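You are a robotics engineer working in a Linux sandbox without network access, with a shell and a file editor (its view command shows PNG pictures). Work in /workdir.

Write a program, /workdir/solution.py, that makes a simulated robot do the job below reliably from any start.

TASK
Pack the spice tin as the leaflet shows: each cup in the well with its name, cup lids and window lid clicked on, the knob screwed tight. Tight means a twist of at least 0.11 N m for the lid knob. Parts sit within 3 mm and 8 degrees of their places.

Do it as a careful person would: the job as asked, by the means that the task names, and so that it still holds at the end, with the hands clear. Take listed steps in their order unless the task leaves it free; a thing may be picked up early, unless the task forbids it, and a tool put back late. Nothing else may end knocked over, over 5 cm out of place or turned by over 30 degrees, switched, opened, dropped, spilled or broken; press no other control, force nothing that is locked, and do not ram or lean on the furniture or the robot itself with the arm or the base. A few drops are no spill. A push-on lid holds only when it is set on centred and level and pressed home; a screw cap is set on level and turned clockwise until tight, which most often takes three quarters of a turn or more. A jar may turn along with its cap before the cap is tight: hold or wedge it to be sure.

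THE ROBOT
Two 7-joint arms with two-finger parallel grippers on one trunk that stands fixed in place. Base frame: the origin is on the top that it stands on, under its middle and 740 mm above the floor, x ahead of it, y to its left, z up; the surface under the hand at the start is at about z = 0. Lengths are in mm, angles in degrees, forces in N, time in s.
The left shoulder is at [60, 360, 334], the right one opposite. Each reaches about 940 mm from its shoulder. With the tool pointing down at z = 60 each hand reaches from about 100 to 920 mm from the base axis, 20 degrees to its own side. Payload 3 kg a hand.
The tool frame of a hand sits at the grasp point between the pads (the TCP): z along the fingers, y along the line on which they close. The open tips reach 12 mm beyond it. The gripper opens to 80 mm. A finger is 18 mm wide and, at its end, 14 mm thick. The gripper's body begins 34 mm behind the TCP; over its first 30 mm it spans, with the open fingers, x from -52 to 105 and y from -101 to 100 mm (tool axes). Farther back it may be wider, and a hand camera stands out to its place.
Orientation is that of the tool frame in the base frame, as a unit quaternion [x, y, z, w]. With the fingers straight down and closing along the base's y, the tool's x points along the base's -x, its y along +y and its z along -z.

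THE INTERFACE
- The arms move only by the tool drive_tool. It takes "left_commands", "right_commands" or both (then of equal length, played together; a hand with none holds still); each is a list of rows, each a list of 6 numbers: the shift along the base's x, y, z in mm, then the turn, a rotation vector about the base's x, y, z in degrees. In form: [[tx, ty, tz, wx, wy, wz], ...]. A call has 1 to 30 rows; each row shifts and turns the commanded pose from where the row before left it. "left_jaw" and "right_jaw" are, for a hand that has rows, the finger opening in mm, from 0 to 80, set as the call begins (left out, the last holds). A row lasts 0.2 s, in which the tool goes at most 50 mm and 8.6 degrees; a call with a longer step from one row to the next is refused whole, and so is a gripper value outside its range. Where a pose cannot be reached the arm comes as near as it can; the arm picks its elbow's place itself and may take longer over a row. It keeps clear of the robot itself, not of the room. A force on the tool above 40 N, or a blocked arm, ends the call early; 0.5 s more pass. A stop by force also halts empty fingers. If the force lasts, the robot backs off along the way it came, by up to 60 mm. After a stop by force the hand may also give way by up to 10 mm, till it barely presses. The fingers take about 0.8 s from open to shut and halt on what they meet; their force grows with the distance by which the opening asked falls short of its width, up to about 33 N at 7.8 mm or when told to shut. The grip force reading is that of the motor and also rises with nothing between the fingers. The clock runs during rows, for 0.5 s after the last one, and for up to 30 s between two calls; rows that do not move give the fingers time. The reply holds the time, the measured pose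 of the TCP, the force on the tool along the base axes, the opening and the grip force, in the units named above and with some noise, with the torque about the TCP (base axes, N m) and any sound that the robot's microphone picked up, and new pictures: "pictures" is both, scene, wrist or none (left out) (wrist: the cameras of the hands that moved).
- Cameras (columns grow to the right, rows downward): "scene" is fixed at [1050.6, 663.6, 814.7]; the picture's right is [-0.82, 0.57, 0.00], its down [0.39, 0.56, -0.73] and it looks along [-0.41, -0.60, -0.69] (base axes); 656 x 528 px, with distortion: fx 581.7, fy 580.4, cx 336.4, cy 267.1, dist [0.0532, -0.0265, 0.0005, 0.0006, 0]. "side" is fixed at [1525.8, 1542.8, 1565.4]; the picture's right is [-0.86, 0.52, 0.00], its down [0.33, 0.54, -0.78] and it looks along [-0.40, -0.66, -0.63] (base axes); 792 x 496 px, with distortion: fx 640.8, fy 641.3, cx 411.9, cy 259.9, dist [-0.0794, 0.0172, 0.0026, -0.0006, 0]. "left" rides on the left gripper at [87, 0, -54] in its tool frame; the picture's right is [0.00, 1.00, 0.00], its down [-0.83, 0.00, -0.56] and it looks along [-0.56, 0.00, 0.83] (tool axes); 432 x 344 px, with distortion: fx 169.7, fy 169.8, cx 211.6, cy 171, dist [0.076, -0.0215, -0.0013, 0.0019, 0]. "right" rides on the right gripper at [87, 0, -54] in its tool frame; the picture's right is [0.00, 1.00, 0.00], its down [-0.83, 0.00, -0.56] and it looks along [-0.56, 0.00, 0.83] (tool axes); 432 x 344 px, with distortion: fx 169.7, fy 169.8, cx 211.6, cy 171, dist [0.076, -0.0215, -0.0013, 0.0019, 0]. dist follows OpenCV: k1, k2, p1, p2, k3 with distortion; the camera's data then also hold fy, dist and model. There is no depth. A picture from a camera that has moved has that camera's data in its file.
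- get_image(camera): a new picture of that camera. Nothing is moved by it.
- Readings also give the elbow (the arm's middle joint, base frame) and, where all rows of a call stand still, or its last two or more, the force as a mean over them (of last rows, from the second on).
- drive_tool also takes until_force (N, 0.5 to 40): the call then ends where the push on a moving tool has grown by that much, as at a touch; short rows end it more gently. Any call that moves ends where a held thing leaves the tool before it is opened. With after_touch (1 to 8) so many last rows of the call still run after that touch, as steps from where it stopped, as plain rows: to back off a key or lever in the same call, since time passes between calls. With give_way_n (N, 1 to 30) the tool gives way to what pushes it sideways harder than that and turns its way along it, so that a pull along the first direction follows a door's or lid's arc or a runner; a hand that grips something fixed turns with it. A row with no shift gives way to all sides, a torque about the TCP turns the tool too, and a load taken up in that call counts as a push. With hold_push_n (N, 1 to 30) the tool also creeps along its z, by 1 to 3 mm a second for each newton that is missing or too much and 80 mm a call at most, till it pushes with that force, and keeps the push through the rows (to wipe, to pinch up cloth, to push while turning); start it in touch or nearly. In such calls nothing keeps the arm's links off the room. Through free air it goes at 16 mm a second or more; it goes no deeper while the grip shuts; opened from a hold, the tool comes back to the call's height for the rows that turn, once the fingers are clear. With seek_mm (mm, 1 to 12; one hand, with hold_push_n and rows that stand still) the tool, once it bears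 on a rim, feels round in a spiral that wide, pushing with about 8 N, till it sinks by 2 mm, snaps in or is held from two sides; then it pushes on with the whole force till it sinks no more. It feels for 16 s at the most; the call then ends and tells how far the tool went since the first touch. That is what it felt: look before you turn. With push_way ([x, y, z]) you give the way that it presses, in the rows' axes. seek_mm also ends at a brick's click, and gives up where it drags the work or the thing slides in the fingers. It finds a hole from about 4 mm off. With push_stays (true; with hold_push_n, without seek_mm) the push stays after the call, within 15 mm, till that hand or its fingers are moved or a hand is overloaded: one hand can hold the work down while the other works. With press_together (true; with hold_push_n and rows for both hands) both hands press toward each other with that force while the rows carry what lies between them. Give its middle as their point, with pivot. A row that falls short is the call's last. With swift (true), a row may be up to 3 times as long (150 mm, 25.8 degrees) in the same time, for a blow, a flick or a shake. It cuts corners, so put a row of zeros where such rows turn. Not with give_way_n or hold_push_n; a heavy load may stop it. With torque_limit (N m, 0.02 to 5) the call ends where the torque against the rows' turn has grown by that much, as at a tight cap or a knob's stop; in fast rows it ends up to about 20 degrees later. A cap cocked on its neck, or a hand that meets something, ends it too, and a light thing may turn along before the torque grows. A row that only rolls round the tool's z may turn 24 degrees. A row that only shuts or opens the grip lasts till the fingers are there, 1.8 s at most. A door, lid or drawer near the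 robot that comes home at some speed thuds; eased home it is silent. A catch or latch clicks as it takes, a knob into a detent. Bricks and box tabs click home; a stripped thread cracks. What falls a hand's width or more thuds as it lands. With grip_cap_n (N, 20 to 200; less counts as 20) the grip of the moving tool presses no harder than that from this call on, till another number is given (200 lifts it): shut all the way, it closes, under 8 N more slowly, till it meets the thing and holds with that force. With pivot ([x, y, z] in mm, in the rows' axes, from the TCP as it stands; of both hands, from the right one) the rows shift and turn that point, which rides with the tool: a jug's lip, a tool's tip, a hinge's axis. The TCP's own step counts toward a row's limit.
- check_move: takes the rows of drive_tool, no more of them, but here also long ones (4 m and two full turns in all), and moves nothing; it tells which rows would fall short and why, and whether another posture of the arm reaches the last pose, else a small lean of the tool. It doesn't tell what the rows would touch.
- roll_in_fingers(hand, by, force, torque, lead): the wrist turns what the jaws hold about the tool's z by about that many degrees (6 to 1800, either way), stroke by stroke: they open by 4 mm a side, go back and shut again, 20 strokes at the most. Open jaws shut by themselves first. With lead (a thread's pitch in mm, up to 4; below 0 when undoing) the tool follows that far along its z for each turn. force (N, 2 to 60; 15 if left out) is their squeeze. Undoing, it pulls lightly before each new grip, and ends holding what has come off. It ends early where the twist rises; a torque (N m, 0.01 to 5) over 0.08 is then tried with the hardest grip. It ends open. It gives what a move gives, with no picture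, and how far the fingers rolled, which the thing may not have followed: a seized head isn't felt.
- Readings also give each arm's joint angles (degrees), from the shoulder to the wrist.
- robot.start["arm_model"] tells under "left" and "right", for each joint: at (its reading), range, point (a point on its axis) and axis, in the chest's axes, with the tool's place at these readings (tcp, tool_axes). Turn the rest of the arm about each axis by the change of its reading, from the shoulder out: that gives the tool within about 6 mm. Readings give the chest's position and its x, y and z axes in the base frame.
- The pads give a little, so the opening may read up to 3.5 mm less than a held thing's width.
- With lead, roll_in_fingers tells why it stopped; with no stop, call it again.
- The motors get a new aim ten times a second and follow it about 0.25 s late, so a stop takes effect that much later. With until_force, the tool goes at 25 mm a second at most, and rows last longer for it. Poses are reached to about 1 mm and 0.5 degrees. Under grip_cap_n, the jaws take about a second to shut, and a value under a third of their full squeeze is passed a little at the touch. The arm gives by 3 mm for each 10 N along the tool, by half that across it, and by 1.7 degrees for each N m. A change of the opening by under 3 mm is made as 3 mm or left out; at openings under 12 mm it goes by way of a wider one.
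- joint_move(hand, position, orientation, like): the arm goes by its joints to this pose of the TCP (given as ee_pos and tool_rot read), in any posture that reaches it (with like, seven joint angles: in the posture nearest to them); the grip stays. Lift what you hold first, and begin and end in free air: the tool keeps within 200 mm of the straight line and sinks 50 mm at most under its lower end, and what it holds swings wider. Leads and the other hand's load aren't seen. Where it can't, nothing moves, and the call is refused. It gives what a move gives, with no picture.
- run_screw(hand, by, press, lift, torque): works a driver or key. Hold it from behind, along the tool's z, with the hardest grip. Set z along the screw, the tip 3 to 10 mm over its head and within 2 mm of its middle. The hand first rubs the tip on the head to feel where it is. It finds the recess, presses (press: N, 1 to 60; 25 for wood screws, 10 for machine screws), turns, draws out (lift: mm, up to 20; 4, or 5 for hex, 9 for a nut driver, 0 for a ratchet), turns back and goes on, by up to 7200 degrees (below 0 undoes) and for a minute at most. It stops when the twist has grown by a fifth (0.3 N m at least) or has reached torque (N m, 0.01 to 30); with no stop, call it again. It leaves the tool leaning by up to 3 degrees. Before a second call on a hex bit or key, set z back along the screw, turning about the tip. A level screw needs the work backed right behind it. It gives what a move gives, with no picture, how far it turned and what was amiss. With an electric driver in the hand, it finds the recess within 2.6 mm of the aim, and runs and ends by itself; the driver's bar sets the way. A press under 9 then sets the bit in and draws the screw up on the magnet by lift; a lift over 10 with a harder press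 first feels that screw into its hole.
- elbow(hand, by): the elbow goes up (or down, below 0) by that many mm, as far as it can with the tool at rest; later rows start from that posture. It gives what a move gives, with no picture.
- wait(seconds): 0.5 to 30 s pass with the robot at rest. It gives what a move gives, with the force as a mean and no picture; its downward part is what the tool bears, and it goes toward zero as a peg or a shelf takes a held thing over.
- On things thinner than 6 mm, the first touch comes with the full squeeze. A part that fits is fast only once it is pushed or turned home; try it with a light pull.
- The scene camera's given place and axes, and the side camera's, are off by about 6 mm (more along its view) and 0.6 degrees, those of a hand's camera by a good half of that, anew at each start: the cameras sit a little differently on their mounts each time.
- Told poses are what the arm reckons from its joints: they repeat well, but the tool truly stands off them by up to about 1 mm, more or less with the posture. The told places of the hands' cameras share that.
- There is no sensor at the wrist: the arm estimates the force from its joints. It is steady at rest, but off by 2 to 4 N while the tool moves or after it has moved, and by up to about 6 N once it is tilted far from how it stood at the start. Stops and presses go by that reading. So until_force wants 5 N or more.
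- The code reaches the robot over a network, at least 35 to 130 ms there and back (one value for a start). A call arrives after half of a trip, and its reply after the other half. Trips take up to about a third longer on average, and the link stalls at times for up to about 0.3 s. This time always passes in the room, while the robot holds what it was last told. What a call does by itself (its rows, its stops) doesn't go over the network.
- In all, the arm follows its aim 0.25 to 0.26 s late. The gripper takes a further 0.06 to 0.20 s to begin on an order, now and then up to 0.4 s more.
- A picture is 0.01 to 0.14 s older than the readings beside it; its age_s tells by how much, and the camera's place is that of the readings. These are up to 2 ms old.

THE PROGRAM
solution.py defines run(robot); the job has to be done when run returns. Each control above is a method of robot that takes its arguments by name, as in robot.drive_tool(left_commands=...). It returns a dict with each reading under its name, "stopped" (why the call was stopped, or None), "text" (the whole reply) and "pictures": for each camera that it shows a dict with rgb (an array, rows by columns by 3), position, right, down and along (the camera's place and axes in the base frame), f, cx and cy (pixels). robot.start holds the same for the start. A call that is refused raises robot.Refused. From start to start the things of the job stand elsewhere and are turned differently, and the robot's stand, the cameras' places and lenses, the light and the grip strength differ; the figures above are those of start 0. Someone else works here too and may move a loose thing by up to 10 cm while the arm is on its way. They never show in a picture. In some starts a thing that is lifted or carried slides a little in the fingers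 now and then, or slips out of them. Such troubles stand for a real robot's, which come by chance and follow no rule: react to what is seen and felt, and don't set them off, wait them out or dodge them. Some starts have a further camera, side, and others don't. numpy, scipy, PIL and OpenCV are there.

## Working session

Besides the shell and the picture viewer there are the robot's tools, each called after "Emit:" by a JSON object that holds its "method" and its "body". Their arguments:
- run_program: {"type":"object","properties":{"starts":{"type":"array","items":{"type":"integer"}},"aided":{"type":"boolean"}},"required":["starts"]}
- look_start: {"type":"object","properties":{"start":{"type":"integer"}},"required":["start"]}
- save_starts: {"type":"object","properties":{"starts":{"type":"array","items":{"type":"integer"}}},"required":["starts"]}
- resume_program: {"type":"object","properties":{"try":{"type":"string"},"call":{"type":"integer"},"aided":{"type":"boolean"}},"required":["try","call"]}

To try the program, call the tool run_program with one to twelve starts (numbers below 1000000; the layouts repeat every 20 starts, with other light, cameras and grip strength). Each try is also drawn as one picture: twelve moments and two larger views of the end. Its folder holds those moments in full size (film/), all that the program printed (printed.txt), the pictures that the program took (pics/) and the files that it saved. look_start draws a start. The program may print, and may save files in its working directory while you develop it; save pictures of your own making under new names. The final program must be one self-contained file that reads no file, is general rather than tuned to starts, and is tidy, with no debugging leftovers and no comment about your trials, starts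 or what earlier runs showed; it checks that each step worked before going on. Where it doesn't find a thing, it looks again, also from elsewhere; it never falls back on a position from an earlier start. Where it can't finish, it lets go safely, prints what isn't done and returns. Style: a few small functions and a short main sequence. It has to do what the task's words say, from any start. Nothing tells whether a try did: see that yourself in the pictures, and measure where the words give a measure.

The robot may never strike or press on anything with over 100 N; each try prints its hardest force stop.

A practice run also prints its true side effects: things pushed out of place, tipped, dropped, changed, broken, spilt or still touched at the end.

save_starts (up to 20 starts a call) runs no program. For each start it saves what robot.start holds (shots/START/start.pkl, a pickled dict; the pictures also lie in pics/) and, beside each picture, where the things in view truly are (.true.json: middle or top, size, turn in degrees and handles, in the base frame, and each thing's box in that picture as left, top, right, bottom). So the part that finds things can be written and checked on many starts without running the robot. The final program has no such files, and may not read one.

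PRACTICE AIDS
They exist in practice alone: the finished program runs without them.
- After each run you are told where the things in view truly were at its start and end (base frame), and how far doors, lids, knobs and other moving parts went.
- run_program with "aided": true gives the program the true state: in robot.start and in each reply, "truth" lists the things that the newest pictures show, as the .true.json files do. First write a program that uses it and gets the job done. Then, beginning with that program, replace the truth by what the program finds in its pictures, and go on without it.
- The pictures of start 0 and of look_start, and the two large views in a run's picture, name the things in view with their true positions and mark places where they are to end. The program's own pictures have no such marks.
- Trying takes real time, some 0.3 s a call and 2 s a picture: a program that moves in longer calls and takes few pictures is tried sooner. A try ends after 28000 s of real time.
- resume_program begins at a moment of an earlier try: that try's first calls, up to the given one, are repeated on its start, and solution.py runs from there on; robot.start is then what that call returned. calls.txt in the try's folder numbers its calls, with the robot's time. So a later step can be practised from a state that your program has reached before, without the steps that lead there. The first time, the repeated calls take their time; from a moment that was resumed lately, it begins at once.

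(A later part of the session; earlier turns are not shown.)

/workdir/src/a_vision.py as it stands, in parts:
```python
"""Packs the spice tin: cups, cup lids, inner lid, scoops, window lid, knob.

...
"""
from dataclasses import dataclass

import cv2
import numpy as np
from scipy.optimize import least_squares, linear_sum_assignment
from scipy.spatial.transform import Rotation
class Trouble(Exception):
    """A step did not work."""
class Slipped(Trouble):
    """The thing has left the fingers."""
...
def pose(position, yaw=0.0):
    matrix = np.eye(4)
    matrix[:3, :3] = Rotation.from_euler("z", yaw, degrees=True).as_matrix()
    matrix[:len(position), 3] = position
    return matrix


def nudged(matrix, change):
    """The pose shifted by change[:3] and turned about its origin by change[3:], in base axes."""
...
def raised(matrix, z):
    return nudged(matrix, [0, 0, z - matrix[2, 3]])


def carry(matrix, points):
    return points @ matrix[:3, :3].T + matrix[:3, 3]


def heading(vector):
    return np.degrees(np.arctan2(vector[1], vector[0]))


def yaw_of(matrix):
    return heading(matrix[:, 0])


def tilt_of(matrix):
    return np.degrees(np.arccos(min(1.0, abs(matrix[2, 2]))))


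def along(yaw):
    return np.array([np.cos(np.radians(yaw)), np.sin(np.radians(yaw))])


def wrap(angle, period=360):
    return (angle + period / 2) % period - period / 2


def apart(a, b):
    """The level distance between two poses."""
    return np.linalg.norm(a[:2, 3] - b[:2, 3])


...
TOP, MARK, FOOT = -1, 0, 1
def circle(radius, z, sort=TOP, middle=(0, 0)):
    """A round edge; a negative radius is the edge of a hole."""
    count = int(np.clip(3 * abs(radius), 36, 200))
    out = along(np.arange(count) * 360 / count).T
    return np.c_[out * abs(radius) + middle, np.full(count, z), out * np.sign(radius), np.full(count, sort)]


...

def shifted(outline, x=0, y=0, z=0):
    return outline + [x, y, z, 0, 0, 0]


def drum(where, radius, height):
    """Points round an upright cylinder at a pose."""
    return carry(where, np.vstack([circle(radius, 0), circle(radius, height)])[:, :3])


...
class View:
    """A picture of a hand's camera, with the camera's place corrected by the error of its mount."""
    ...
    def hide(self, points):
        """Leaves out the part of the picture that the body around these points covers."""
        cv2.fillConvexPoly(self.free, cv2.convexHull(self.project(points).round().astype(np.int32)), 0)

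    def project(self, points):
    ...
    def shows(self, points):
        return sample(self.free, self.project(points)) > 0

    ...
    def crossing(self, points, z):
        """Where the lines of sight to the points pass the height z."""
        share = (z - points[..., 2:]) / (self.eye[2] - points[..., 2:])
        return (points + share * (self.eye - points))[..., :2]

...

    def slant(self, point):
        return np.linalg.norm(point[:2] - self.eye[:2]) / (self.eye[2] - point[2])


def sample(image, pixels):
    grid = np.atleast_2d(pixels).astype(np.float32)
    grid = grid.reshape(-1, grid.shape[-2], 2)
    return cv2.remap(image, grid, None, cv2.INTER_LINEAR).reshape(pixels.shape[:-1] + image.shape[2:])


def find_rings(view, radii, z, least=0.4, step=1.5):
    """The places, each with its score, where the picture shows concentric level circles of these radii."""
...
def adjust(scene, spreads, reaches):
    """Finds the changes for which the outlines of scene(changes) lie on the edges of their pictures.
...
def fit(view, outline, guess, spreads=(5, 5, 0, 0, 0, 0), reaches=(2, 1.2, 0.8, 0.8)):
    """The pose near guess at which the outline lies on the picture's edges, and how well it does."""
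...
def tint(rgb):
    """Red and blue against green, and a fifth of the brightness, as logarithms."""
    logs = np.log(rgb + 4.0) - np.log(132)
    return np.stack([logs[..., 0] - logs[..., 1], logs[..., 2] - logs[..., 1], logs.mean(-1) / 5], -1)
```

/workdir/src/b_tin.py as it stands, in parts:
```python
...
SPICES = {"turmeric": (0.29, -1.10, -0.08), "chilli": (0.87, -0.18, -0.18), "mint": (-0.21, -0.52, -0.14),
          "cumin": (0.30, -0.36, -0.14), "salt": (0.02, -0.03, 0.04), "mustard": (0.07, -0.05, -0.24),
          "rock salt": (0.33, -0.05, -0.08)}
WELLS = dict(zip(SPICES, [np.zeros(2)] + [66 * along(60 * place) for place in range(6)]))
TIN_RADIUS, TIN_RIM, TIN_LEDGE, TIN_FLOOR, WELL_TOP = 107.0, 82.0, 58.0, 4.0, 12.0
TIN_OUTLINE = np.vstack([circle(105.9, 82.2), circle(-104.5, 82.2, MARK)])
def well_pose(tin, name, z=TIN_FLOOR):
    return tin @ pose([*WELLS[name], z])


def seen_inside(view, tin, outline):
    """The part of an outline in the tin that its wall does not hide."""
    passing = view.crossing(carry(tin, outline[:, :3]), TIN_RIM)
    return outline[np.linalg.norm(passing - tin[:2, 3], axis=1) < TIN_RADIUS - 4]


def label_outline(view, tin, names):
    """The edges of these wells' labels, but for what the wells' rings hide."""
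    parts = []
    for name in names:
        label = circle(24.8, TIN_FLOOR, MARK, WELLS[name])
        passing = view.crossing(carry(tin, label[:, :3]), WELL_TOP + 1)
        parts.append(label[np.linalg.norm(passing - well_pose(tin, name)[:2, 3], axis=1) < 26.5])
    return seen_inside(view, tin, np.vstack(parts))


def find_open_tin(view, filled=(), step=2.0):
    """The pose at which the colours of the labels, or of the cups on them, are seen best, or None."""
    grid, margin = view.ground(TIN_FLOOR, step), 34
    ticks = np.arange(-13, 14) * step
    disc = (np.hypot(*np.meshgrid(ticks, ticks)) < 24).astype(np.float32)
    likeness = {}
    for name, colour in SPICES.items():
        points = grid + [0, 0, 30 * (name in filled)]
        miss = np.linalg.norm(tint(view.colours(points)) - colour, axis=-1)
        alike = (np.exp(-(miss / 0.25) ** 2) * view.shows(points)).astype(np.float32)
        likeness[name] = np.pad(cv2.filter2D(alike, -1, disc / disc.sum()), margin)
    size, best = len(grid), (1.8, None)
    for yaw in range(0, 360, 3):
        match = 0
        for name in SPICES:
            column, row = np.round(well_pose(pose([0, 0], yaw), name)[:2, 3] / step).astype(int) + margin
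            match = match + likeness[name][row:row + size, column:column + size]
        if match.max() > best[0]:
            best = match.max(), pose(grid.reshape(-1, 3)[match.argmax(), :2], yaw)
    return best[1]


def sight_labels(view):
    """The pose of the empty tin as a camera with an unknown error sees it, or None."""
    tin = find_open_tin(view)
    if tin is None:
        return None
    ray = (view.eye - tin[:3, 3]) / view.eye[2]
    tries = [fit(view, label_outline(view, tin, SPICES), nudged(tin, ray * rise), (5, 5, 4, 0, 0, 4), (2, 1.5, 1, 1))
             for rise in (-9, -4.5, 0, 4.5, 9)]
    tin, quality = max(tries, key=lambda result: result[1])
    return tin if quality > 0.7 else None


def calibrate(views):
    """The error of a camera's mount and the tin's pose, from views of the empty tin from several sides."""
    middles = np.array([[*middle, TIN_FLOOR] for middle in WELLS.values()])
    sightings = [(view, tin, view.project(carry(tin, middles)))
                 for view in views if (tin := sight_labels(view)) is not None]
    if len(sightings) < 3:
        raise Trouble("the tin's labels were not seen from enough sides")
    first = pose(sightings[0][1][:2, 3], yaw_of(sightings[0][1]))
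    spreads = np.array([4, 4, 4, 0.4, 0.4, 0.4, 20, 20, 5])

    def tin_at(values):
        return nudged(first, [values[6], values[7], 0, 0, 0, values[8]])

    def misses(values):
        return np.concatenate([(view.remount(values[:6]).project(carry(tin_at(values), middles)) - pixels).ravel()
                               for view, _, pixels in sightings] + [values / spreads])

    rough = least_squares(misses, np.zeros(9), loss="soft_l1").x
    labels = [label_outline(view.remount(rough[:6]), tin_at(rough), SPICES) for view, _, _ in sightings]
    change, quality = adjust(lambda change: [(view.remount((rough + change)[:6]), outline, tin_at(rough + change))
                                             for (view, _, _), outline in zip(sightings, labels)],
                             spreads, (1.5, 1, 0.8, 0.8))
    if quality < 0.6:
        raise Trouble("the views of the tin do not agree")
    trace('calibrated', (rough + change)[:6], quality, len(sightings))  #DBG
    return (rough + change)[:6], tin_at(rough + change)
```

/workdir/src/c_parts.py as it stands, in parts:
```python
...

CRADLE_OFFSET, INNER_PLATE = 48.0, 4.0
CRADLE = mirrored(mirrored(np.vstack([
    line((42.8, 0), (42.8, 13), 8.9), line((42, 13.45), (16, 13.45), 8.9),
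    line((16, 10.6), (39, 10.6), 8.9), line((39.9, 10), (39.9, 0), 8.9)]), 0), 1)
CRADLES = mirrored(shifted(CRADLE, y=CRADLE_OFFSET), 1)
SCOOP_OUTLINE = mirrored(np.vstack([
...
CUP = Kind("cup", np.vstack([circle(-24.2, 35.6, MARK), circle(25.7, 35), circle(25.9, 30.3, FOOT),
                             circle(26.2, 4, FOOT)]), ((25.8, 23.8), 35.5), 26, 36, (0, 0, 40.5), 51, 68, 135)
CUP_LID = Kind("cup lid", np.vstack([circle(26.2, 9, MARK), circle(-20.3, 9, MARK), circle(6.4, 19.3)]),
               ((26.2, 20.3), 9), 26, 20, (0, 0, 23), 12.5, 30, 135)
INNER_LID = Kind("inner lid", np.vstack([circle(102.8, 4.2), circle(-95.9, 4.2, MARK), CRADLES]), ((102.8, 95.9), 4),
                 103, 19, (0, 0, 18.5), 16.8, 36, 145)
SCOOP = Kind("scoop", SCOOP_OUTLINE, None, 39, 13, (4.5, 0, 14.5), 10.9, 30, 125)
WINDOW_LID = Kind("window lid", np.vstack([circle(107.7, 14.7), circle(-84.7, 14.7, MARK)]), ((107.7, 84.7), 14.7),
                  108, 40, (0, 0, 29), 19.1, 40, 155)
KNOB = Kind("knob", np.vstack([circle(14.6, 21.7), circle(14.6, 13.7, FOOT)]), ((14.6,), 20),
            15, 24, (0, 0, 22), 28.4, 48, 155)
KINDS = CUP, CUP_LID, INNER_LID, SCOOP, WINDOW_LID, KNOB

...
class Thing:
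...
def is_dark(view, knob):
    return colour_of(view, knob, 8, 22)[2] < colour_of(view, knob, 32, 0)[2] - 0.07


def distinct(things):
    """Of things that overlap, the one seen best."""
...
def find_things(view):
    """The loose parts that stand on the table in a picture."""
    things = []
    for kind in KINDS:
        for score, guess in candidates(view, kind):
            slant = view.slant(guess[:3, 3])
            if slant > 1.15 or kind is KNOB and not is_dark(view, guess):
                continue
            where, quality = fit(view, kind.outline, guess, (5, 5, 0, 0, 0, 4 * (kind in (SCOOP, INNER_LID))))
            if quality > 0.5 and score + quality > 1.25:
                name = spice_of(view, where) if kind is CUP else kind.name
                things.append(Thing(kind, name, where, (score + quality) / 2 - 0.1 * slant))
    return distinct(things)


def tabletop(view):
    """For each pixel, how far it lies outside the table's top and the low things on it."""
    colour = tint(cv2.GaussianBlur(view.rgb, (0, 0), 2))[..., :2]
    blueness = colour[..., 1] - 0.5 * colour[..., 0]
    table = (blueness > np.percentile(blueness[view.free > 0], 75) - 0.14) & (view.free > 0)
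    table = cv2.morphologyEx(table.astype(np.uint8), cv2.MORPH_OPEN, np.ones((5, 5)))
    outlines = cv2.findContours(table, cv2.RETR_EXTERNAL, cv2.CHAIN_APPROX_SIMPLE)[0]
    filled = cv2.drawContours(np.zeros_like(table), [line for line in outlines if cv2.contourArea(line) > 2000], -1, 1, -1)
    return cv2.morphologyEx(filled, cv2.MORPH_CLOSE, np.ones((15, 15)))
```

View /workdir/v/a.png

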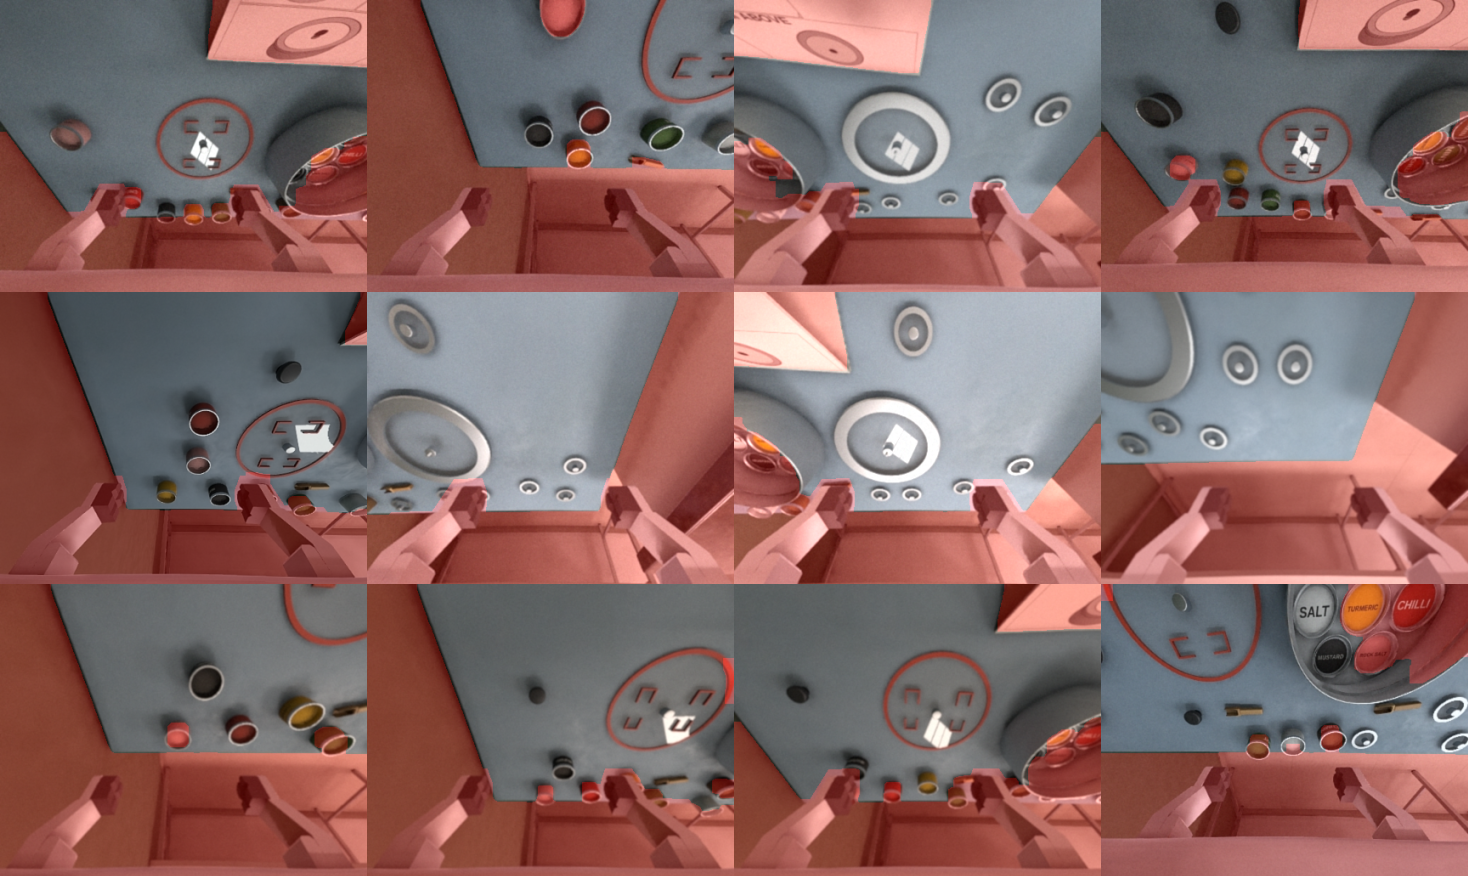

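```bash
cd /workdir; python3 - <<'E'
s=open('src/c_parts.py').read()
a=s.index('def tabletop'); 
s=s[:a].rstrip()+'\n'
s=s.replace('''            if slant > 1.15 or kind is KNOB and not is_dark(view, guess):
                continue''','''            on_table = (view.off_table(drum(guess, kind.radius + 8, 0)) == 0).mean() > 0.25
            if slant > 1.15 or not on_table or kind is KNOB and not is_dark(view, guess):
                continue''')
open('src/c_parts.py','w').write(s)
s=open('src/a_vision.py').read()
s=s.replace("from dataclasses import dataclass\n","from dataclasses import dataclass\nfrom functools import cached_property\n")
s=s.replace("from scipy.optimize import least_squares, linear_sum_assignment","from scipy.optimize import least_squares")
s=s.replace('''    def slant(self, point):''','''    @cached_property
    def table_distance(self):
        """For each pixel, how far it lies outside the bluish table top and the things amid it."""
        colour = tint(cv2.GaussianBlur(self.rgb, (0, 0), 2))
        blueness = colour[..., 1] - 0.5 * colour[..., 0]
        table = (blueness > np.percentile(blueness[self.free > 0], 75) - 0.14) & (self.free > 0)
        table = cv2.morphologyEx(table.astype(np.uint8), cv2.MORPH_OPEN, np.ones((5, 5)))
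        borders = cv2.findContours(table, cv2.RETR_EXTERNAL, cv2.CHAIN_APPROX_SIMPLE)[0]
        table = cv2.drawContours(0 * table, [border for border in borders if cv2.contourArea(border) > 2000], -1, 1, -1)
        table = cv2.morphologyEx(table, cv2.MORPH_CLOSE, np.ones((15, 15)))
        return cv2.distanceTransform(1 - table, cv2.DIST_L2, 3)

    def off_table(self, points):
        """Zero where the table is seen behind a point, so that nothing tall stands there; else up to 60."""
        return np.where(self.shows(points), np.minimum(sample(self.table_distance, self.project(points)), 60), 60)

    def slant(self, point):''')
s=s.replace('''def drum(''','''def moved(outline, where):
    return np.c_[carry(where, outline[:, :3]), outline[:, 3:5] @ where[:2, :2].T, outline[:, 5]]


def drum(''')
s=s.replace('''def shifted(outline, x=0, y=0, z=0):
    return outline + [x, y, z, 0, 0, 0]


''','')
open('src/a_vision.py','w').write(s)
s=open('src/c_parts.py').read()
s=s.replace("shifted(CRADLE, y=CRADLE_OFFSET)","moved(CRADLE, pose([0, CRADLE_OFFSET]))")
open('src/c_parts.py','w').write(s)
s=open('src/b_tin.py').read()
a=s.index('def label_outline'); b=s.index('def find_open_tin')
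s=s[:a]+'''def label_outline(view, tin, filled=()):
    """The edges of the labels, but for what the wells' rings and the cups hide."""
    labels = np.vstack([circle(24.8, TIN_FLOOR, MARK, middle) for middle in WELLS.values()])
    points = carry(tin, labels[:, :3])

    def off_wells(z, names):
        return np.array([np.linalg.norm(view.crossing(points, z) - well_pose(tin, name)[:2, 3], axis=1)
                         for name in names]).reshape(-1, len(points)).min(0, initial=99)

    clear = (off_wells(WELL_TOP + 1, SPICES) < 26.5) & (off_wells(20, filled) > 28) & (off_wells(40, filled) > 28)
    return seen_inside(view, tin, labels[clear])


'''+s[b:]
s=s.replace("label_outline(view, tin, SPICES)","label_outline(view, tin)").replace("tin_at(rough), SPICES)","tin_at(rough))")
open('src/b_tin.py','w').write(s)
E
cat > src/d_arm.py <<'E'


# ---------------------------------------------------------------- the arms

TRAVEL, REACH, WRIST_RANGE = 135.0, 788.0, (-105.0, 195.0)
STILL = [0.0] * 6


def hand_pose(position, yaw, lean=0.0):
    """The fingers point down and the camera is on the side away from yaw; a lean lifts the camera."""
    matrix = pose(position, yaw)
    matrix[:3, :3] = matrix[:3, :3] @ Rotation.from_euler("y", 180 + lean, degrees=True).as_matrix()
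    return matrix


def hand_yaw(tool):
    return heading(tool[:, 1]) - 90


def hand_points(opening):
    """Points on the fingers, the gripper's body and the camera, in the tool's axes."""
    fingers = [(x, side * (opening / 2 + y), z) for x in (-9, 9) for side in (-1, 1)
               for y, z in ((0, 12.5), (14, 12.5), (14, 2), (20, -8), (26, -20))]
    body = [(side * x, y, z) for y in np.linspace(-101, 101, 13) for side in (-1, 1) for x, z in ((21, -34), (31, -52))]
    fittings = [(x, y, z) for y in (-22, 0, 22)
                for x, z in ((-52, -45), (-52, -70), (40, -62), (60, -62), (77, -53), (95, -49), (112, -62))]
    return np.array(fingers + body + fittings)


class Arm:
    def __init__(self, robot, name):
        self.robot, self.name, self.side = robot, name, 1 if name == "left" else -1
        self.shoulder = np.array([60.0, 360.0 * self.side])
        self.mount, self.sounds = np.zeros(6), ""
        self.held, self.grip = None, None
        self.read(robot.start)

    def read(self, reply):
        self.tool = pose(reply[self.name + "_ee_pos"])
        self.tool[:3, :3] = Rotation.from_quat(reply[self.name + "_tool_rot"]).as_matrix()
        self.opening, self.push = reply[self.name + "_opening"], reply[self.name + "_contact_force"][2]
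        self.stopped = reply.get("stopped") or ""
        self.sounds += str(reply.get("heard") or "")

    def look(self):
        picture = self.robot.get_image(camera=self.name)["pictures"][self.name]
        return View(picture, self.tool, self.opening, self.mount)

    def bearing(self, tool):
        return heading(tool[:2, 3] - self.shoulder)

    def wrist(self, tool):
        """The hand's turn against the line from the shoulder, counted as the last joint runs."""
        return wrap(self.side * (self.bearing(tool) - hand_yaw(tool)) - 45) + 45

    def upright(self, position, wrist):
        return hand_pose(position, self.bearing(pose(position)) - self.side * wrist)

    def reaches(self, tool):
        wrist_point = tool[:2, 3] - 210 * tool[:2, 2]
        return (np.linalg.norm(wrist_point - self.shoulder) < REACH
                and WRIST_RANGE[0] < self.wrist(tool) < WRIST_RANGE[1])

    def rows(self, start, goal, step):
        """Rows from one pose to another that turn the way round which the wrist allows."""
        turn = self.bearing(goal) - self.bearing(start) - self.side * (self.wrist(goal) - self.wrist(start))
        first, last = (Rotation.from_matrix(end[:3, :3]) for end in (start, goal))
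        tipping = (Rotation.from_euler("z", -turn, degrees=True) * last * first.inv()).as_rotvec(degrees=True)
        shift = goal[:3, 3] - start[:3, 3]
        count = int(max(np.linalg.norm(shift) / step, np.hypot(turn, np.linalg.norm(tipping)) / 8)) + 1
        shares = np.linspace(0, 1, count + 1)
        turns = (Rotation.from_euler("z", turn * shares, degrees=True)
                 * Rotation.from_rotvec(np.outer(shares, tipping), degrees=True))
        return np.c_[np.tile(shift / count, (count, 1)), (turns[1:] * turns[:-1].inv()).as_rotvec(degrees=True)].tolist()

    def drive(self, rows, jaw=None, **options):
        """Plays the rows till they end or are stopped; notices when the hand has lost its load."""
        if jaw is not None:
            options[self.name + "_jaw"] = float(jaw)
        for start in range(0, len(rows), 30):
            self.read(self.robot.drive_tool(**{self.name + "_commands": rows[start:start + 30]}, **options))
            if self.held and ("left the tool" in self.stopped or self.opening < self.held.kind.width / 2):
                kind, self.held = self.held.kind, None
                raise Slipped(f"the {kind.name} slipped out of the fingers")
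            if self.stopped:
                break

    def go(self, *goals, step=40.0, within=3.0, rest=0, jaw=None):
        """Moves through free air by these poses, and makes up for what is missing at the last."""
        for _ in range(4):
            path = [self.tool, *goals]
            self.drive(sum((self.rows(*leg, step) for leg in zip(path, path[1:])), []) + [STILL] * rest, jaw)
            if self.stopped:
                raise Trouble(f"the {self.name} arm was stopped: {self.stopped}")
            goals, miss = goals[-1:], np.linalg.norm(self.tool[:3, 3] - goals[-1][:3, 3])
            if miss < within:
                return
        if miss > 3:
            raise Trouble(f"the {self.name} arm does not get to its place")

    def rise(self, z, step=15.0):
        if self.tool[2, 3] < z - 3:
            self.go(raised(self.tool, z), step=step, within=15)

    def feel_down(self, z, step=2.0):
        """Lowers the tool to a height, or till it touches; returns how far above that height it is."""
        self.drive(self.rows(self.tool, raised(self.tool, z), step), until_force=7.0)
        return self.tool[2, 3] - z

    def ease(self):
        if self.push > 3:
            self.drive([[0, 0, (self.push - 1) / 2.8, 0, 0, 0]])

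    def let_go(self, opening):
        self.ease()
        self.held = None
        self.drive([STILL] * 3, jaw=opening)
E
cat > src/e_bench.py <<'E'


# ---------------------------------------------------------------- what stands where

class Bench:
    """The two arms and what they have seen: the tin, what is packed in it, and the loose things."""

    def __init__(self, robot):
        self.arms = self.left, self.right = Arm(robot, "left"), Arm(robot, "right")
        self.tin, self.packed = None, {}
        self.things, self.overviews = [], []

    def filled(self):
        return [name for name in SPICES if name in self.packed]

    def park(self, arm):
        beside = 0 if self.tin is None else arm.side * self.tin[1, 3] + 380
        home = hand_pose([470, arm.side * max(360, beside), 330], 0)
        if np.abs(arm.tool - home).max() > 10:
            self.travel(arm, home)

    def use(self, arm):
        self.park(self.right if arm is self.left else self.left)
        return arm

    def travel(self, arm, goal, **options):
        """Goes above the things to a pose, and turns the hand only well away from the table's borders."""
        arm.rise(TRAVEL + 15 * ("window lid" in self.packed))
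        middle, path = 0 if self.tin is None else self.tin[1, 3], []
        if apart(arm.tool, goal) > 60 or abs(arm.wrist(goal) - arm.wrist(arm.tool)) > 25:
            for end in (arm.tool, goal):
                inward = np.array([max(end[0, 3], 460), np.clip(end[1, 3], middle - 420, middle + 420)]) - end[:2, 3]
                if np.any(inward):
                    path.append(raised(nudged(end, [*inward, 0]), max(end[2, 3], TRAVEL)))
        arm.go(*path, goal, **options)

    def look_from(self, arm, tool, **options):
        self.travel(arm, tool, rest=2, **options)
        return arm.look()

    def notice(self, view):
        """Brings the list of loose things up to date with a picture; returns those that it shows."""
        view.hide(drum(self.tin, TIN_RADIUS + 2, TIN_RIM + 3))
        found = [thing for thing in find_things(view) if apart(thing.pose, self.tin) > TIN_RADIUS]

        def gone(thing):
            plain = view.shows(drum(thing.pose, min(thing.kind.radius, 60), thing.kind.height)).all()
            return plain and view.slant(thing.pose[:3, 3]) < 0.75 or any(
                apart(thing.pose, other.pose) < 25 and other.score > thing.score - 0.15 for other in found)

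        self.things = distinct([thing for thing in self.things if not gone(thing)] + found)
        return [thing for thing in found if thing in self.things]

    def survey(self, arm, outward=False):
        """Looks over the table on this arm's side of the tin, ahead or toward the table's end."""
        self.use(arm)
        if outward:
            stations = [(x, y, 230, -85, 0) for x, y in ((620, 170), (620, 340), (620, 480), (400, 480), (400, 300))]
        else:
            stations = [(620, y, 215, 0, 0) for y in (100, 290, 480)] + [(440, y, 225, 0, 20) for y in (480, 270)]
        for x, y, z, wrist, lean in stations:
            position = [x, self.tin[1, 3] + arm.side * y, z]
            view = self.look_from(arm, arm.upright(position, wrist) if outward else hand_pose(position, 0, lean), jaw=80)
            self.overviews.append(view)
            self.notice(view)
        trace('survey', [(t.name, t.pose[:2, 3].round(), round(float(t.score), 2)) for t in self.things])  #DBG

    def recall(self, name):
        """The loose thing of this name that is next to take; looks over the table again if none is known."""
        for arm, outward in [(arm, outward) for outward in (False, True) for arm in self.arms[::-1]] + [(None, None)]:
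            known = [thing for thing in self.things if thing.name == name]
            if known:
                best = max(thing.score for thing in known)
                return min((thing for thing in known if thing.score > best - 0.12),
                           key=lambda thing: apart(thing.pose, self.tin))
            if arm:
                self.survey(arm, outward)
        raise Trouble(f"no {name} is to be seen on the table")

    def off_table(self, points):
        return np.min([view.off_table(points) for view in self.overviews], axis=0)

    def clearance(self, tool, opening, taken):
        """How far the hand at this pose stays from the tin and from the loose things but one."""
        points = carry(tool, hand_points(opening))
        drums = [(self.tin, TIN_RADIUS + 1, TIN_RIM + 5 * ("window lid" in self.packed))]
        for thing in self.things:
            if thing is not taken and apart(thing.pose, tool) < 250:
                body = {SCOOP: 22, WINDOW_LID: 15, INNER_LID: 9}.get(thing.kind)
                drums.append((thing.pose, 22 if thing.kind is SCOOP else thing.kind.radius,
                              body if body and thing.kind is not SCOOP else thing.kind.height))
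                drums.append((thing.pose, 10, thing.kind.height))
        return min(np.maximum(np.linalg.norm(points[:, :2] - where[:2, 3], axis=1) - radius, points[:, 2] - top).min()
                   for where, radius, top in drums)

    def intrusion(self, tool):
        """How far the hand at this pose stands out toward the leaflet or beyond the table's ends."""
        points = carry(tool, hand_points(60))
        points = points[(points[:, 0] < 420) | (np.abs(points[:, 1] - self.tin[1, 3]) > 480)]
        points[:, 0] = np.minimum(points[:, 0], 560)
        return self.off_table(points).max() if len(points) else 0.0

    def tin_outline(self, view, tin):
        """The edges that the tin shows from above, with what is packed in it so far."""
        if "window lid" in self.packed:
            return moved(WINDOW_LID.outline, self.packed["window lid"])
        if "inner lid" in self.packed:
            inside = [moved(INNER_LID.outline, self.packed["inner lid"])]
        else:
            inside = [moved(CUP_LID.outline, self.packed[name + " lid"]) if name + " lid" in self.packed
                      else moved(CUP_RIM, self.packed[name]) for name in self.filled()]
            inside.append(label_outline(view, tin, self.filled()))
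        return np.vstack([TIN_OUTLINE, seen_inside(view, tin, np.vstack(inside))])

    def tin_guesses(self, view):
        yield self.tin
        if "inner lid" not in self.packed and (guess := find_open_tin(view, self.filled())) is not None:
            yield guess
        rings = ((107.7, 84.7), WINDOW_SEAT + 14.7) if "window lid" in self.packed else ((105.2,), TIN_RIM)
        for _, middle in find_rings(view, *rings, least=0.3)[:2]:
            for turn in sorted(range(-28, 29, 4), key=abs):
                yield pose(middle, yaw_of(self.tin) + turn)

    def track(self, view):
        """Finds the tin in a picture, where it was or elsewhere; tells whether it did."""
        spreads = (5, 5, 0, 0, 0, 3 * ("window lid" not in self.packed))
        best = (None, 0.0)
        for guess in self.tin_guesses(view):
            best = max(best, fit(view, self.tin_outline(view, guess), guess, spreads), key=lambda result: result[1])
            if best[1] > 0.6:
                break
        trace('  track', None if best[0] is None else (best[0][:2, 3], round(yaw_of(best[0]), 1)), round(best[1], 2))  #DBG
        if best[1] > 0.5:
            self.tin = best[0]
        return best[1] > 0.5


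def find_tin(bench, arm):
    """Looks for the empty tin, first in the middle of the table and then beside it."""
    for x, y in ((540, -40), (640, -40), (540, 200), (540, -200), (440, 0)):
        tin = find_open_tin(bench.look_from(arm, hand_pose([x, y, 290], 0, 10), jaw=80))
        if tin is not None:
            return tin
    raise Trouble("the tin is not to be seen")


def true_up(bench, arm):
    """Learns the error of this arm's camera mount from the labels in the empty tin."""
    for attempt in range(3):
        if bench.tin is None or attempt:
            bench.tin = find_tin(bench, bench.use(arm))
        bench.use(arm)
        views = []
        for wrist, z in ((-90, 135), (-25, 190), (45, 108), (115, 190), (180, 108)):
            tool = arm.upright([*bench.tin[:2, 3], z], wrist)
            views.append(bench.look_from(arm, nudged(tool, [*(35 * along(hand_yaw(tool))), 0]), jaw=80))
        try:
            arm.mount, bench.tin = calibrate(views)
            return
        except Trouble:
            continue
    raise Trouble(f"the {arm.name} camera could not be trued up on the tin's labels")
E
cat > src/f_steps.py <<'E'


# ---------------------------------------------------------------- taking and putting down

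@dataclass
class Step:
    """One part to be packed."""
    key: str        # what it is called once it is in
    kind: Kind
    wanted: str     # the name of the loose thing
    base: str       # the packed part that it rests on, or None for the tin itself
    seat: np.ndarray  # its pose on that base
    entry: float    # the height over the seat at which it may first touch


@dataclass
class Grip:
    arm: Arm
    tool: np.ndarray
    opening: float
    width: float
    plain: bool     # whether the part can be packed as it is held


def seat_pose(bench, step):
    return bench.tin @ (bench.packed[step.base] if step.base else np.eye(4)) @ step.seat


def seat_turns(bench, step, seat):
    """The turns about its seat's axis with which a part may go in, the best first."""
    if step.kind is SCOOP:
        return [0]
    if step.kind is INNER_LID:
        return [0, 180]
    if apart(seat, bench.tin) < 30:
        return sorted(range(0, 360, 60), key=lambda turn: abs(wrap(yaw_of(seat) + turn)))
    outward = heading(seat[:2, 3] - bench.tin[:2, 3]) - yaw_of(seat)
    return [outward + turn for turn in ((0, 180) if step.kind is CUP else (0, 25, -25, 180))]


def setting_pose(bench, step, arm, grip, seat):
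    """The pose of the tool that holds the part on its seat, or None where this arm cannot."""
    for turn in seat_turns(bench, step, seat):
        tool = seat @ pose([0, 0], turn) @ np.linalg.inv(grip)
        if arm.reaches(tool):
            return tool
    return None


def grip_choices(thing):
    """Ways to take a thing: the tool's pose, the opening before and after, and how awkward it is."""
    kind = thing.kind
    ways = [(kind.grip, turn, kind.opening, kind.width, 0) for turn in range(0, 360, 180 if kind is SCOOP else 10)]
    if kind is SCOOP:
        ways += [((15, 0, kind.grip[2]), half + askew, 30 + 0.6 * abs(askew), kind.width, 10 + abs(askew))
                 for half in (0, 180) for askew in (0, -15, 15, -25, 25, -35, 35, -45, 45)]
        ways += [((0, 0, kind.grip[2]), turn, 80, 75, 60) for turn in (90, 270)]
    for point, turn, opening, width, awkward in ways:
        for lean in (0, 25):
            tool = thing.pose @ hand_pose(np.add(point, [0, 0, 0.1 * lean]), turn, lean)
            yield tool, opening, width, awkward + lean


def held_pose(thing, tool):
    """A thing's pose in the axes of the tool that takes it; a round thing counts as turned like the hand."""
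    where = thing.pose if thing.kind in (SCOOP, INNER_LID) else pose(thing.pose[:3, 3], hand_yaw(tool))
    return np.linalg.inv(tool) @ where


def choose_grip(bench, step, thing):
    """The grip that keeps the hand clear of everything and, if it can, needs no second one."""
    best, seat = (np.inf, None), seat_pose(bench, step)
    for tool, opening, width, awkward in grip_choices(thing):
        arms = [arm for arm in bench.arms if arm.reaches(tool)]
        clearance = bench.clearance(tool, opening, thing) if arms else 0
        if clearance < 3:
            continue
        cost = awkward + 4 * bench.intrusion(tool) - 3 * min(clearance, 15)
        for arm in arms:
            plain = not awkward and setting_pose(bench, step, arm, held_pose(thing, tool), seat) is not None
            comfort = abs(arm.wrist(tool) - 20) / 15 + np.linalg.norm(tool[:2, 3] - arm.shoulder) / 10
            comfort += 5 * abs(wrap(hand_yaw(tool) - hand_yaw(arm.tool))) / 180
            best = min(best, (cost + comfort + 70 * (not plain), Grip(arm, tool, opening, width, plain)),
                       key=lambda choice: choice[0])
    if best[1] is None:
        raise Trouble(f"no hand can get at the {thing.kind.name}")
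    return best[1]


def take(thing, grip):
    """Comes down on a thing from above and shuts the fingers; tells whether they hold it."""
    arm = grip.arm
    arm.go(raised(grip.tool, max(grip.tool[2, 3] + 12, thing.pose[2, 3] + thing.kind.height + 22)),
           step=14, within=0.5, jaw=grip.opening)
    short = arm.feel_down(grip.tool[2, 3], step=3.5)
    trace('  take', thing.name, grip.tool[:3, 3], 'short', round(short, 1), arm.tool[:3, 3])  #DBG
    if short > 2:
        return False
    where = arm.tool
    arm.drive([STILL], jaw=0)
    trace('  width', arm.opening)  #DBG
    if abs(arm.opening - grip.width) > 3:
        arm.drive([STILL] * 3, jaw=grip.opening)
        return False
    arm.held, arm.grip = thing, held_pose(thing, where)
    arm.grip[1, 3] *= not grip.plain
    return True


def free_spots(bench, arm):
    """Places on the table, the nearest first, where the held thing is out of the way and easy to take."""
    size, spots = arm.held.kind.radius, []
    for x in range(440, 720, 20):
        for y in range(-460, 461, 20):
            spot = pose([x, bench.tin[1, 3] + y])
            gap = min([apart(spot, thing.pose) - thing.kind.radius - size for thing in bench.things], default=99)
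            if gap > 20 and apart(spot, bench.tin) > max(235, TIN_RADIUS + size + 20):
                spots.append(spot)
    spots = [spot for spot in spots if not bench.off_table(drum(spot, size + 25, 0)).any()]
    return sorted(spots, key=lambda spot: apart(spot, arm.tool) + apart(spot, bench.tin))


def put_aside(bench, arm, step=None):
    """Sets the held thing down on the table; with a step, so that one hand can pack it from there."""
    thing, seat = arm.held, step and seat_pose(bench, step)
    for spot in free_spots(bench, arm):
        where = pose(spot[:2, 3], yaw_of(seat if step and thing.kind is SCOOP else arm.tool @ arm.grip))
        tools = [where @ pose([0, 0], turn) @ np.linalg.inv(arm.grip) for turn in (0, 20, -20, 45, -45, 90, -90, 180)]
        tools = [tool for tool in tools if arm.reaches(tool) and bench.clearance(tool, 80, None) > 3]
        if not tools or step and not choose_grip(bench, step, Thing(thing.kind, "", tools[0] @ arm.grip, 1)).plain:
            continue
        trace('  aside', tools[0][:3, 3])  #DBG
        bench.travel(arm, raised(tools[0], TRAVEL), step=30)
        arm.go(nudged(tools[0], [0, 0, 45]), step=14)
        if arm.feel_down(tools[0][2, 3] - 3, step=3.5) < 11:
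            arm.let_go(min(80, arm.opening + 14))
            bench.things.append(Thing(thing.kind, thing.name, pose(spot[:2, 3], yaw_of(tools[0] @ arm.grip)), 1))
            return
    raise Trouble(f"there is no free place for the {thing.kind.name}")


def fetch(bench, step):
    """Finds the step's part, looks at it again from close by and takes it; returns the arm that holds it."""
    for _ in range(12):
        thing = bench.recall(step.wanted)
        grip = choose_grip(bench, step, thing)
        arm = bench.use(grip.arm)
        view = bench.look_from(arm, raised(grip.tool, step.kind.hover), jaw=80)
        seen = [other for other in bench.notice(view) if other.name == thing.name and apart(other.pose, thing.pose) < 15]
        trace(' fetch', step.key, arm.name, 'yaw', round(hand_yaw(grip.tool)), 'plain', grip.plain, thing.pose[:2, 3], [(t.pose[:2, 3], round(float(t.score), 2)) for t in seen])  #DBG
        if not seen:
            bench.things = [other for other in bench.things if other is not thing]
            bench.notice(bench.look_from(arm, raised(arm.tool, 230)))
            continue
        thing, hovering = seen[0], grip
        grip = choose_grip(bench, step, thing)
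        if grip.arm is not arm or abs(arm.wrist(grip.tool) - arm.wrist(hovering.tool)) > 35:
            continue
        arm.go(raised(grip.tool, arm.tool[2, 3]), jaw=grip.opening)
        if take(thing, grip):
            try:
                arm.rise(TRAVEL, step=12)
                bench.things.remove(thing)
                if grip.plain:
                    return arm
                put_aside(bench, arm, step)
            except Slipped as trouble:
                trace('  SLIP', trouble, arm.tool[:3, 3])  #DBG
    raise Trouble(f"the {step.kind.name} could not be taken")


# ---------------------------------------------------------------- packing

def check_hold(arm, view):
    """Measures how the part lies in the fingers now, and hides it in the view; tells whether it was seen."""
    kind, expected = arm.held.kind, arm.tool @ arm.grip

    def sight(start):
        def scene(change):
            return [(view, kind.outline, arm.tool @ nudged(start, [*change[:3], 0, change[3], 0]))]

        change, quality = adjust(scene, (2, 0.5, 1.5, 2), (1.5, 1, 0.6, 0.6))
        return nudged(start, [*change[:3], 0, change[3], 0]), quality

    grip, quality = sight(arm.grip)
    trace('  hold', grip[:3, 3] - arm.grip[:3, 3], 'tilt', round(tilt_of(arm.tool @ grip), 1), round(quality, 2))  #DBG
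    if quality > 0.5:
        arm.grip = grip
    where = arm.tool @ arm.grip
    if kind.radius < 50:
        view.hide(drum(where, kind.radius + 1, kind.height) if kind is not SCOOP else
                  carry(where, np.array([(x, y, z) for x in (-39, 39) for y in (-10, 10) for z in (0, 14)])))
    else:
        for yaw in range(0, 360, 15):
            view.hide(carry(where, np.array([[*(radius * along(yaw + turn)), z] for radius in kind.rings[0]
                                             for turn in (-8, 8) for z in (-1, kind.rings[1] + 1)])))
    return quality > 0.5


def find_base(bench, step, view):
    """Measures anew the packed part that the step's part rests on."""
    if step.base:
        outline = INNER_LID.outline if step.kind is SCOOP else CUP_RIM if step.kind is CUP_LID else WINDOW_LID.outline
        base = bench.packed[step.base]
        spreads = (2, 2, 0, 0, 0, 2 * (step.kind is SCOOP))
        where, quality = fit(view, outline, bench.tin @ base, spreads, (1, 0.8, 0.6))
        trace('  base', (np.linalg.inv(bench.tin) @ where - base)[:2, 3], round(quality, 2))  #DBG
        if quality > 0.4:
            bench.packed[step.base] = np.linalg.inv(bench.tin) @ where


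def aim(bench, step, arm):
    """Holds the part over its seat and measures both; returns the tool's pose that seats it."""
    for height in (0, 0, 80, 0, 160, 0):
        tool = setting_pose(bench, step, arm, arm.grip, seat_pose(bench, step))
        if tool is None:
            break
        view = bench.look_from(arm, raised(tool, step.kind.hover + height), step=30)
        if not check_hold(arm, view):
            break
        if bench.track(view):
            find_base(bench, step, view)
            tool = setting_pose(bench, step, arm, arm.grip, seat_pose(bench, step))
            if tool is not None and not height and apart(tool, arm.tool) < 10:
                return tool
    return None


def set_in(arm, step, tool):
    """Lowers the part onto its seat; tells whether it got down there."""
    lowest = BODY_OVER_RIM if step.kind is CUP else 0
    arm.go(raised(tool, arm.tool[2, 3]))
    arm.go(nudged(tool, [0, 0, step.entry]), step=12, within=0.4)
    trace('  entry', arm.tool[:3, 3] - tool[:3, 3])  #DBG
    arm.sounds = ""
    arm.feel_down(max(tool[2, 3] - 4, lowest), step=1.4)
    gap = arm.tool[2, 3] - max(tool[2, 3], lowest)
    trace('  set', tool[:3, 3], 'gap', round(gap, 1), arm.tool[:3, 3], arm.push, arm.sounds)  #DBG
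    return gap < (2 if step.kind is CUP else 3.2)


def press_home(arm):
    """Pushes in small steps till the lid is heard to snap; tells whether it did."""
    for _ in range(14):
        if "snap" in arm.sounds or "click" in arm.sounds:
            return True
        if arm.push > 31:
            break
        arm.drive([[0, 0, -1.5, 0, 0, 0]])
        trace('   press', arm.tool[:3, 3], arm.push, arm.sounds)  #DBG
    return False


def screw_tight(arm):
    """Turns the knob clockwise till the twist is well above what is asked; tells whether it got there."""
    arm.ease()
    arm.held, turned = None, 0.0
    for _ in range(4):
        reply = arm.robot.roll_in_fingers(hand=arm.name, by=720, force=20, torque=KNOB_TWIST, lead=KNOB_PITCH)
        arm.read(reply)
        turned += reply["fingers rolled"]
        trace('   roll', turned, arm.tool[:3, 3], arm.stopped)  #DBG
        if "rose to the torque" in arm.stopped:
            return True
    return False


def inspect(bench, step, arm):
    """Looks at the part that was let go; returns its pose in the tin's axes and whether it sits right."""
    view = bench.look_from(arm, raised(arm.tool, step.kind.hover), jaw=80 * (arm.tool[2, 3] > 100) or None)
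    seat = seat_pose(bench, step)
    if step.kind is INNER_LID:
        seat = seat @ pose([0, 0], 180 * (abs(wrap(yaw_of(arm.tool @ arm.grip) - yaw_of(seat))) > 90))
    outline = CUP_RIM if step.kind is CUP else step.kind.outline
    where, quality = fit(view, outline, seat, (2, 2, 1, 1.5, 1.5, 2 * (step.kind in (SCOOP, INNER_LID))))
    trace('  inspect', where[:3, 3] - seat[:3, 3], 'tilt', round(tilt_of(where), 1), 'yaw', round(wrap(yaw_of(where) - yaw_of(seat)), 1), round(quality, 2))  #DBG
    where, quality = fit(view, outline, seat, (2, 2, 0, 0, 0, 2 * (step.kind in (SCOOP, INNER_LID))))
    trace('  inspect flat', where[:3, 3] - seat[:3, 3], round(quality, 2))  #DBG
    if step.kind is INNER_LID:
        where = where @ pose([0, 0], 180 * (abs(wrap(yaw_of(where) - yaw_of(bench.tin))) > 90))
    return np.linalg.inv(bench.tin) @ where, quality > 0.4


def pack(bench, step):
    arm = None
    for _ in range(8):
        try:
            if not (arm and arm.held):
                arm = fetch(bench, step)
            tool = aim(bench, step, arm)
            if tool is None:
                put_aside(bench, arm, step)
                continue
            if not set_in(arm, step, tool):
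                continue
            if step.kind in (CUP_LID, WINDOW_LID) and not press_home(arm):
                continue
            if step.kind is KNOB:
                if not screw_tight(arm):
                    raise Trouble("the knob does not get tight")
            else:
                arm.let_go(arm.opening + (7 if step.kind is CUP else 11))
            where, good = inspect(bench, step, arm)
            bench.packed[step.key] = where
            return
        except Slipped as trouble:
            trace('  SLIP', trouble, arm.tool[:3, 3])  #DBG
    raise Trouble(f"the {step.kind.name} does not go into its place")


def leaflet():
    """The steps in the order of the leaflet."""
    steps = [Step(name, CUP, name, None, well_pose(np.eye(4), name), 12) for name in SPICES]
    steps += [Step(name + " lid", CUP_LID, "cup lid", name, pose([0, 0, CUP_LID_SEAT]), 9) for name in SPICES]
    steps += [Step("inner lid", INNER_LID, "inner lid", None, pose([0, 0, TIN_LEDGE]), 28)]
    steps += [Step(name + " scoop", SCOOP, "scoop", "inner lid", pose([0, side * CRADLE_OFFSET, INNER_PLATE]), 9)
              for name, side in (("first", -1), ("second", 1))]
    steps += [Step("window lid", WINDOW_LID, "window lid", None, pose([0, 0, WINDOW_SEAT]), 14)]
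    return steps + [Step("knob", KNOB, "knob", "window lid", pose([0, 0, KNOB_START]), 14)]


def clear_away(bench):
    """Sets down what a hand still holds and takes both hands away."""
    for arm in sorted(bench.arms, key=lambda arm: arm.tool[2, 3]):
        try:
            if arm.held:
                put_aside(bench, arm)
            bench.park(arm)
        except (Trouble, arm.robot.Refused) as trouble:
            print("While clearing away:", trouble)


def run(robot):
    bench, steps = Bench(robot), leaflet()
    try:
        for arm in bench.arms:
            true_up(bench, arm)
            bench.survey(arm)
        for step in steps:
            pack(bench, step)
    except (Trouble, robot.Refused) as trouble:
        print(f"Stopped: {trouble}.")
        print("Not done:", ", ".join(step.key for step in steps if step.key not in bench.packed))
    clear_away(bench)
E
python3 - <<'E'
s=open('/workdir/src/c_parts.py').read()
s=s.replace("CRADLE_OFFSET, INNER_PLATE = 48.0, 4.0","CRADLE_OFFSET, INNER_PLATE, CUP_LID_SEAT, WINDOW_SEAT = 48.0, 4.0, 30.3, 72.0\nKNOB_START, KNOB_PITCH, KNOB_TWIST = 30.7, 1.0, 0.2\nBODY_OVER_RIM = 49.5")
s=s.replace("KINDS = CUP,","CUP_RIM = CUP.outline[CUP.outline[:, 2] > 30]\nKINDS = CUP,")
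open('/workdir/src/c_parts.py','w').write(s)
E
cat > dev/wrap.py <<'E'


# ======== development wrapper
import pickle as _pk, time as _tm, traceback as _tb
np.set_printoptions(suppress=True, linewidth=200, precision=1, legacy='1.25')
_LOG, _STATE = [], dict(n=0, t=0.0, pic=0, last={}, bench=None)
def trace(*a):
    print(f"[{_STATE['n']} p{_STATE['pic'] - 1} {_STATE['t']:.0f}s]", *a)
class _Proxy:
    def __init__(s, r): s.r = r; s.start = r.start; s.Refused = r.Refused; _STATE['last'].update(r.start)
    def __getattr__(s, name):
        def call(**kw):
            rep = getattr(s.r, name)(**kw); _STATE['n'] += 1
            _STATE['last'].update({k: v for k, v in rep.items() if k != 'pictures'}); _STATE['t'] = _STATE['last']['time']
            if name == 'get_image':
                cam = kw['camera']; b = _STATE['bench']; arm = b and getattr(b, cam, None)
                _LOG.append(dict(cam=cam, n=_STATE['n'], pic=rep['pictures'][cam], truth=rep.get('truth'), state={k: v for k, v in _STATE['last'].items() if k not in ('pictures', 'arm_model', 'truth', 'text')},
                                 mount=arm and arm.mount.copy(), held=arm and arm.held and arm.held.kind.name, grip=arm and arm.grip, tin=b and b.tin, packed=b and dict(b.packed), tag=''))
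                _STATE['pic'] += 1
            elif rep.get('stopped') and 'as much as was asked' not in rep['stopped']: trace('STOP', rep['stopped'][:150], rep.get('stops so far'))
            if rep.get('heard') and rep['heard'] != 'snap': trace('HEARD', rep['heard'])
            return rep
        return call
_run, _init = run, Bench.__init__
def _init2(self, robot): _init(self, robot); _STATE['bench'] = self
Bench.__init__ = _init2
def run(robot):
    try: _run(_Proxy(robot))
    except Exception: _tb.print_exc(); raise
    finally: _pk.dump(_LOG, open('log.pkl', 'wb')); trace('END', _STATE['last'].get('stops so far'))
E
cat > build.sh <<'E'
#!/bin/sh
# dev build: ./build.sh ; final build: ./build.sh final
cd /workdir
if [ "$1" = final ]; then cat src/*.py | grep -v '#DBG' > solution.py; else cat src/*.py dev/wrap.py > solution.py; fi
python3 -m py_compile solution.py && wc -l solution.py
E
chmod +x build.sh; ./build.sh
```

```text
1168 solution.py
```

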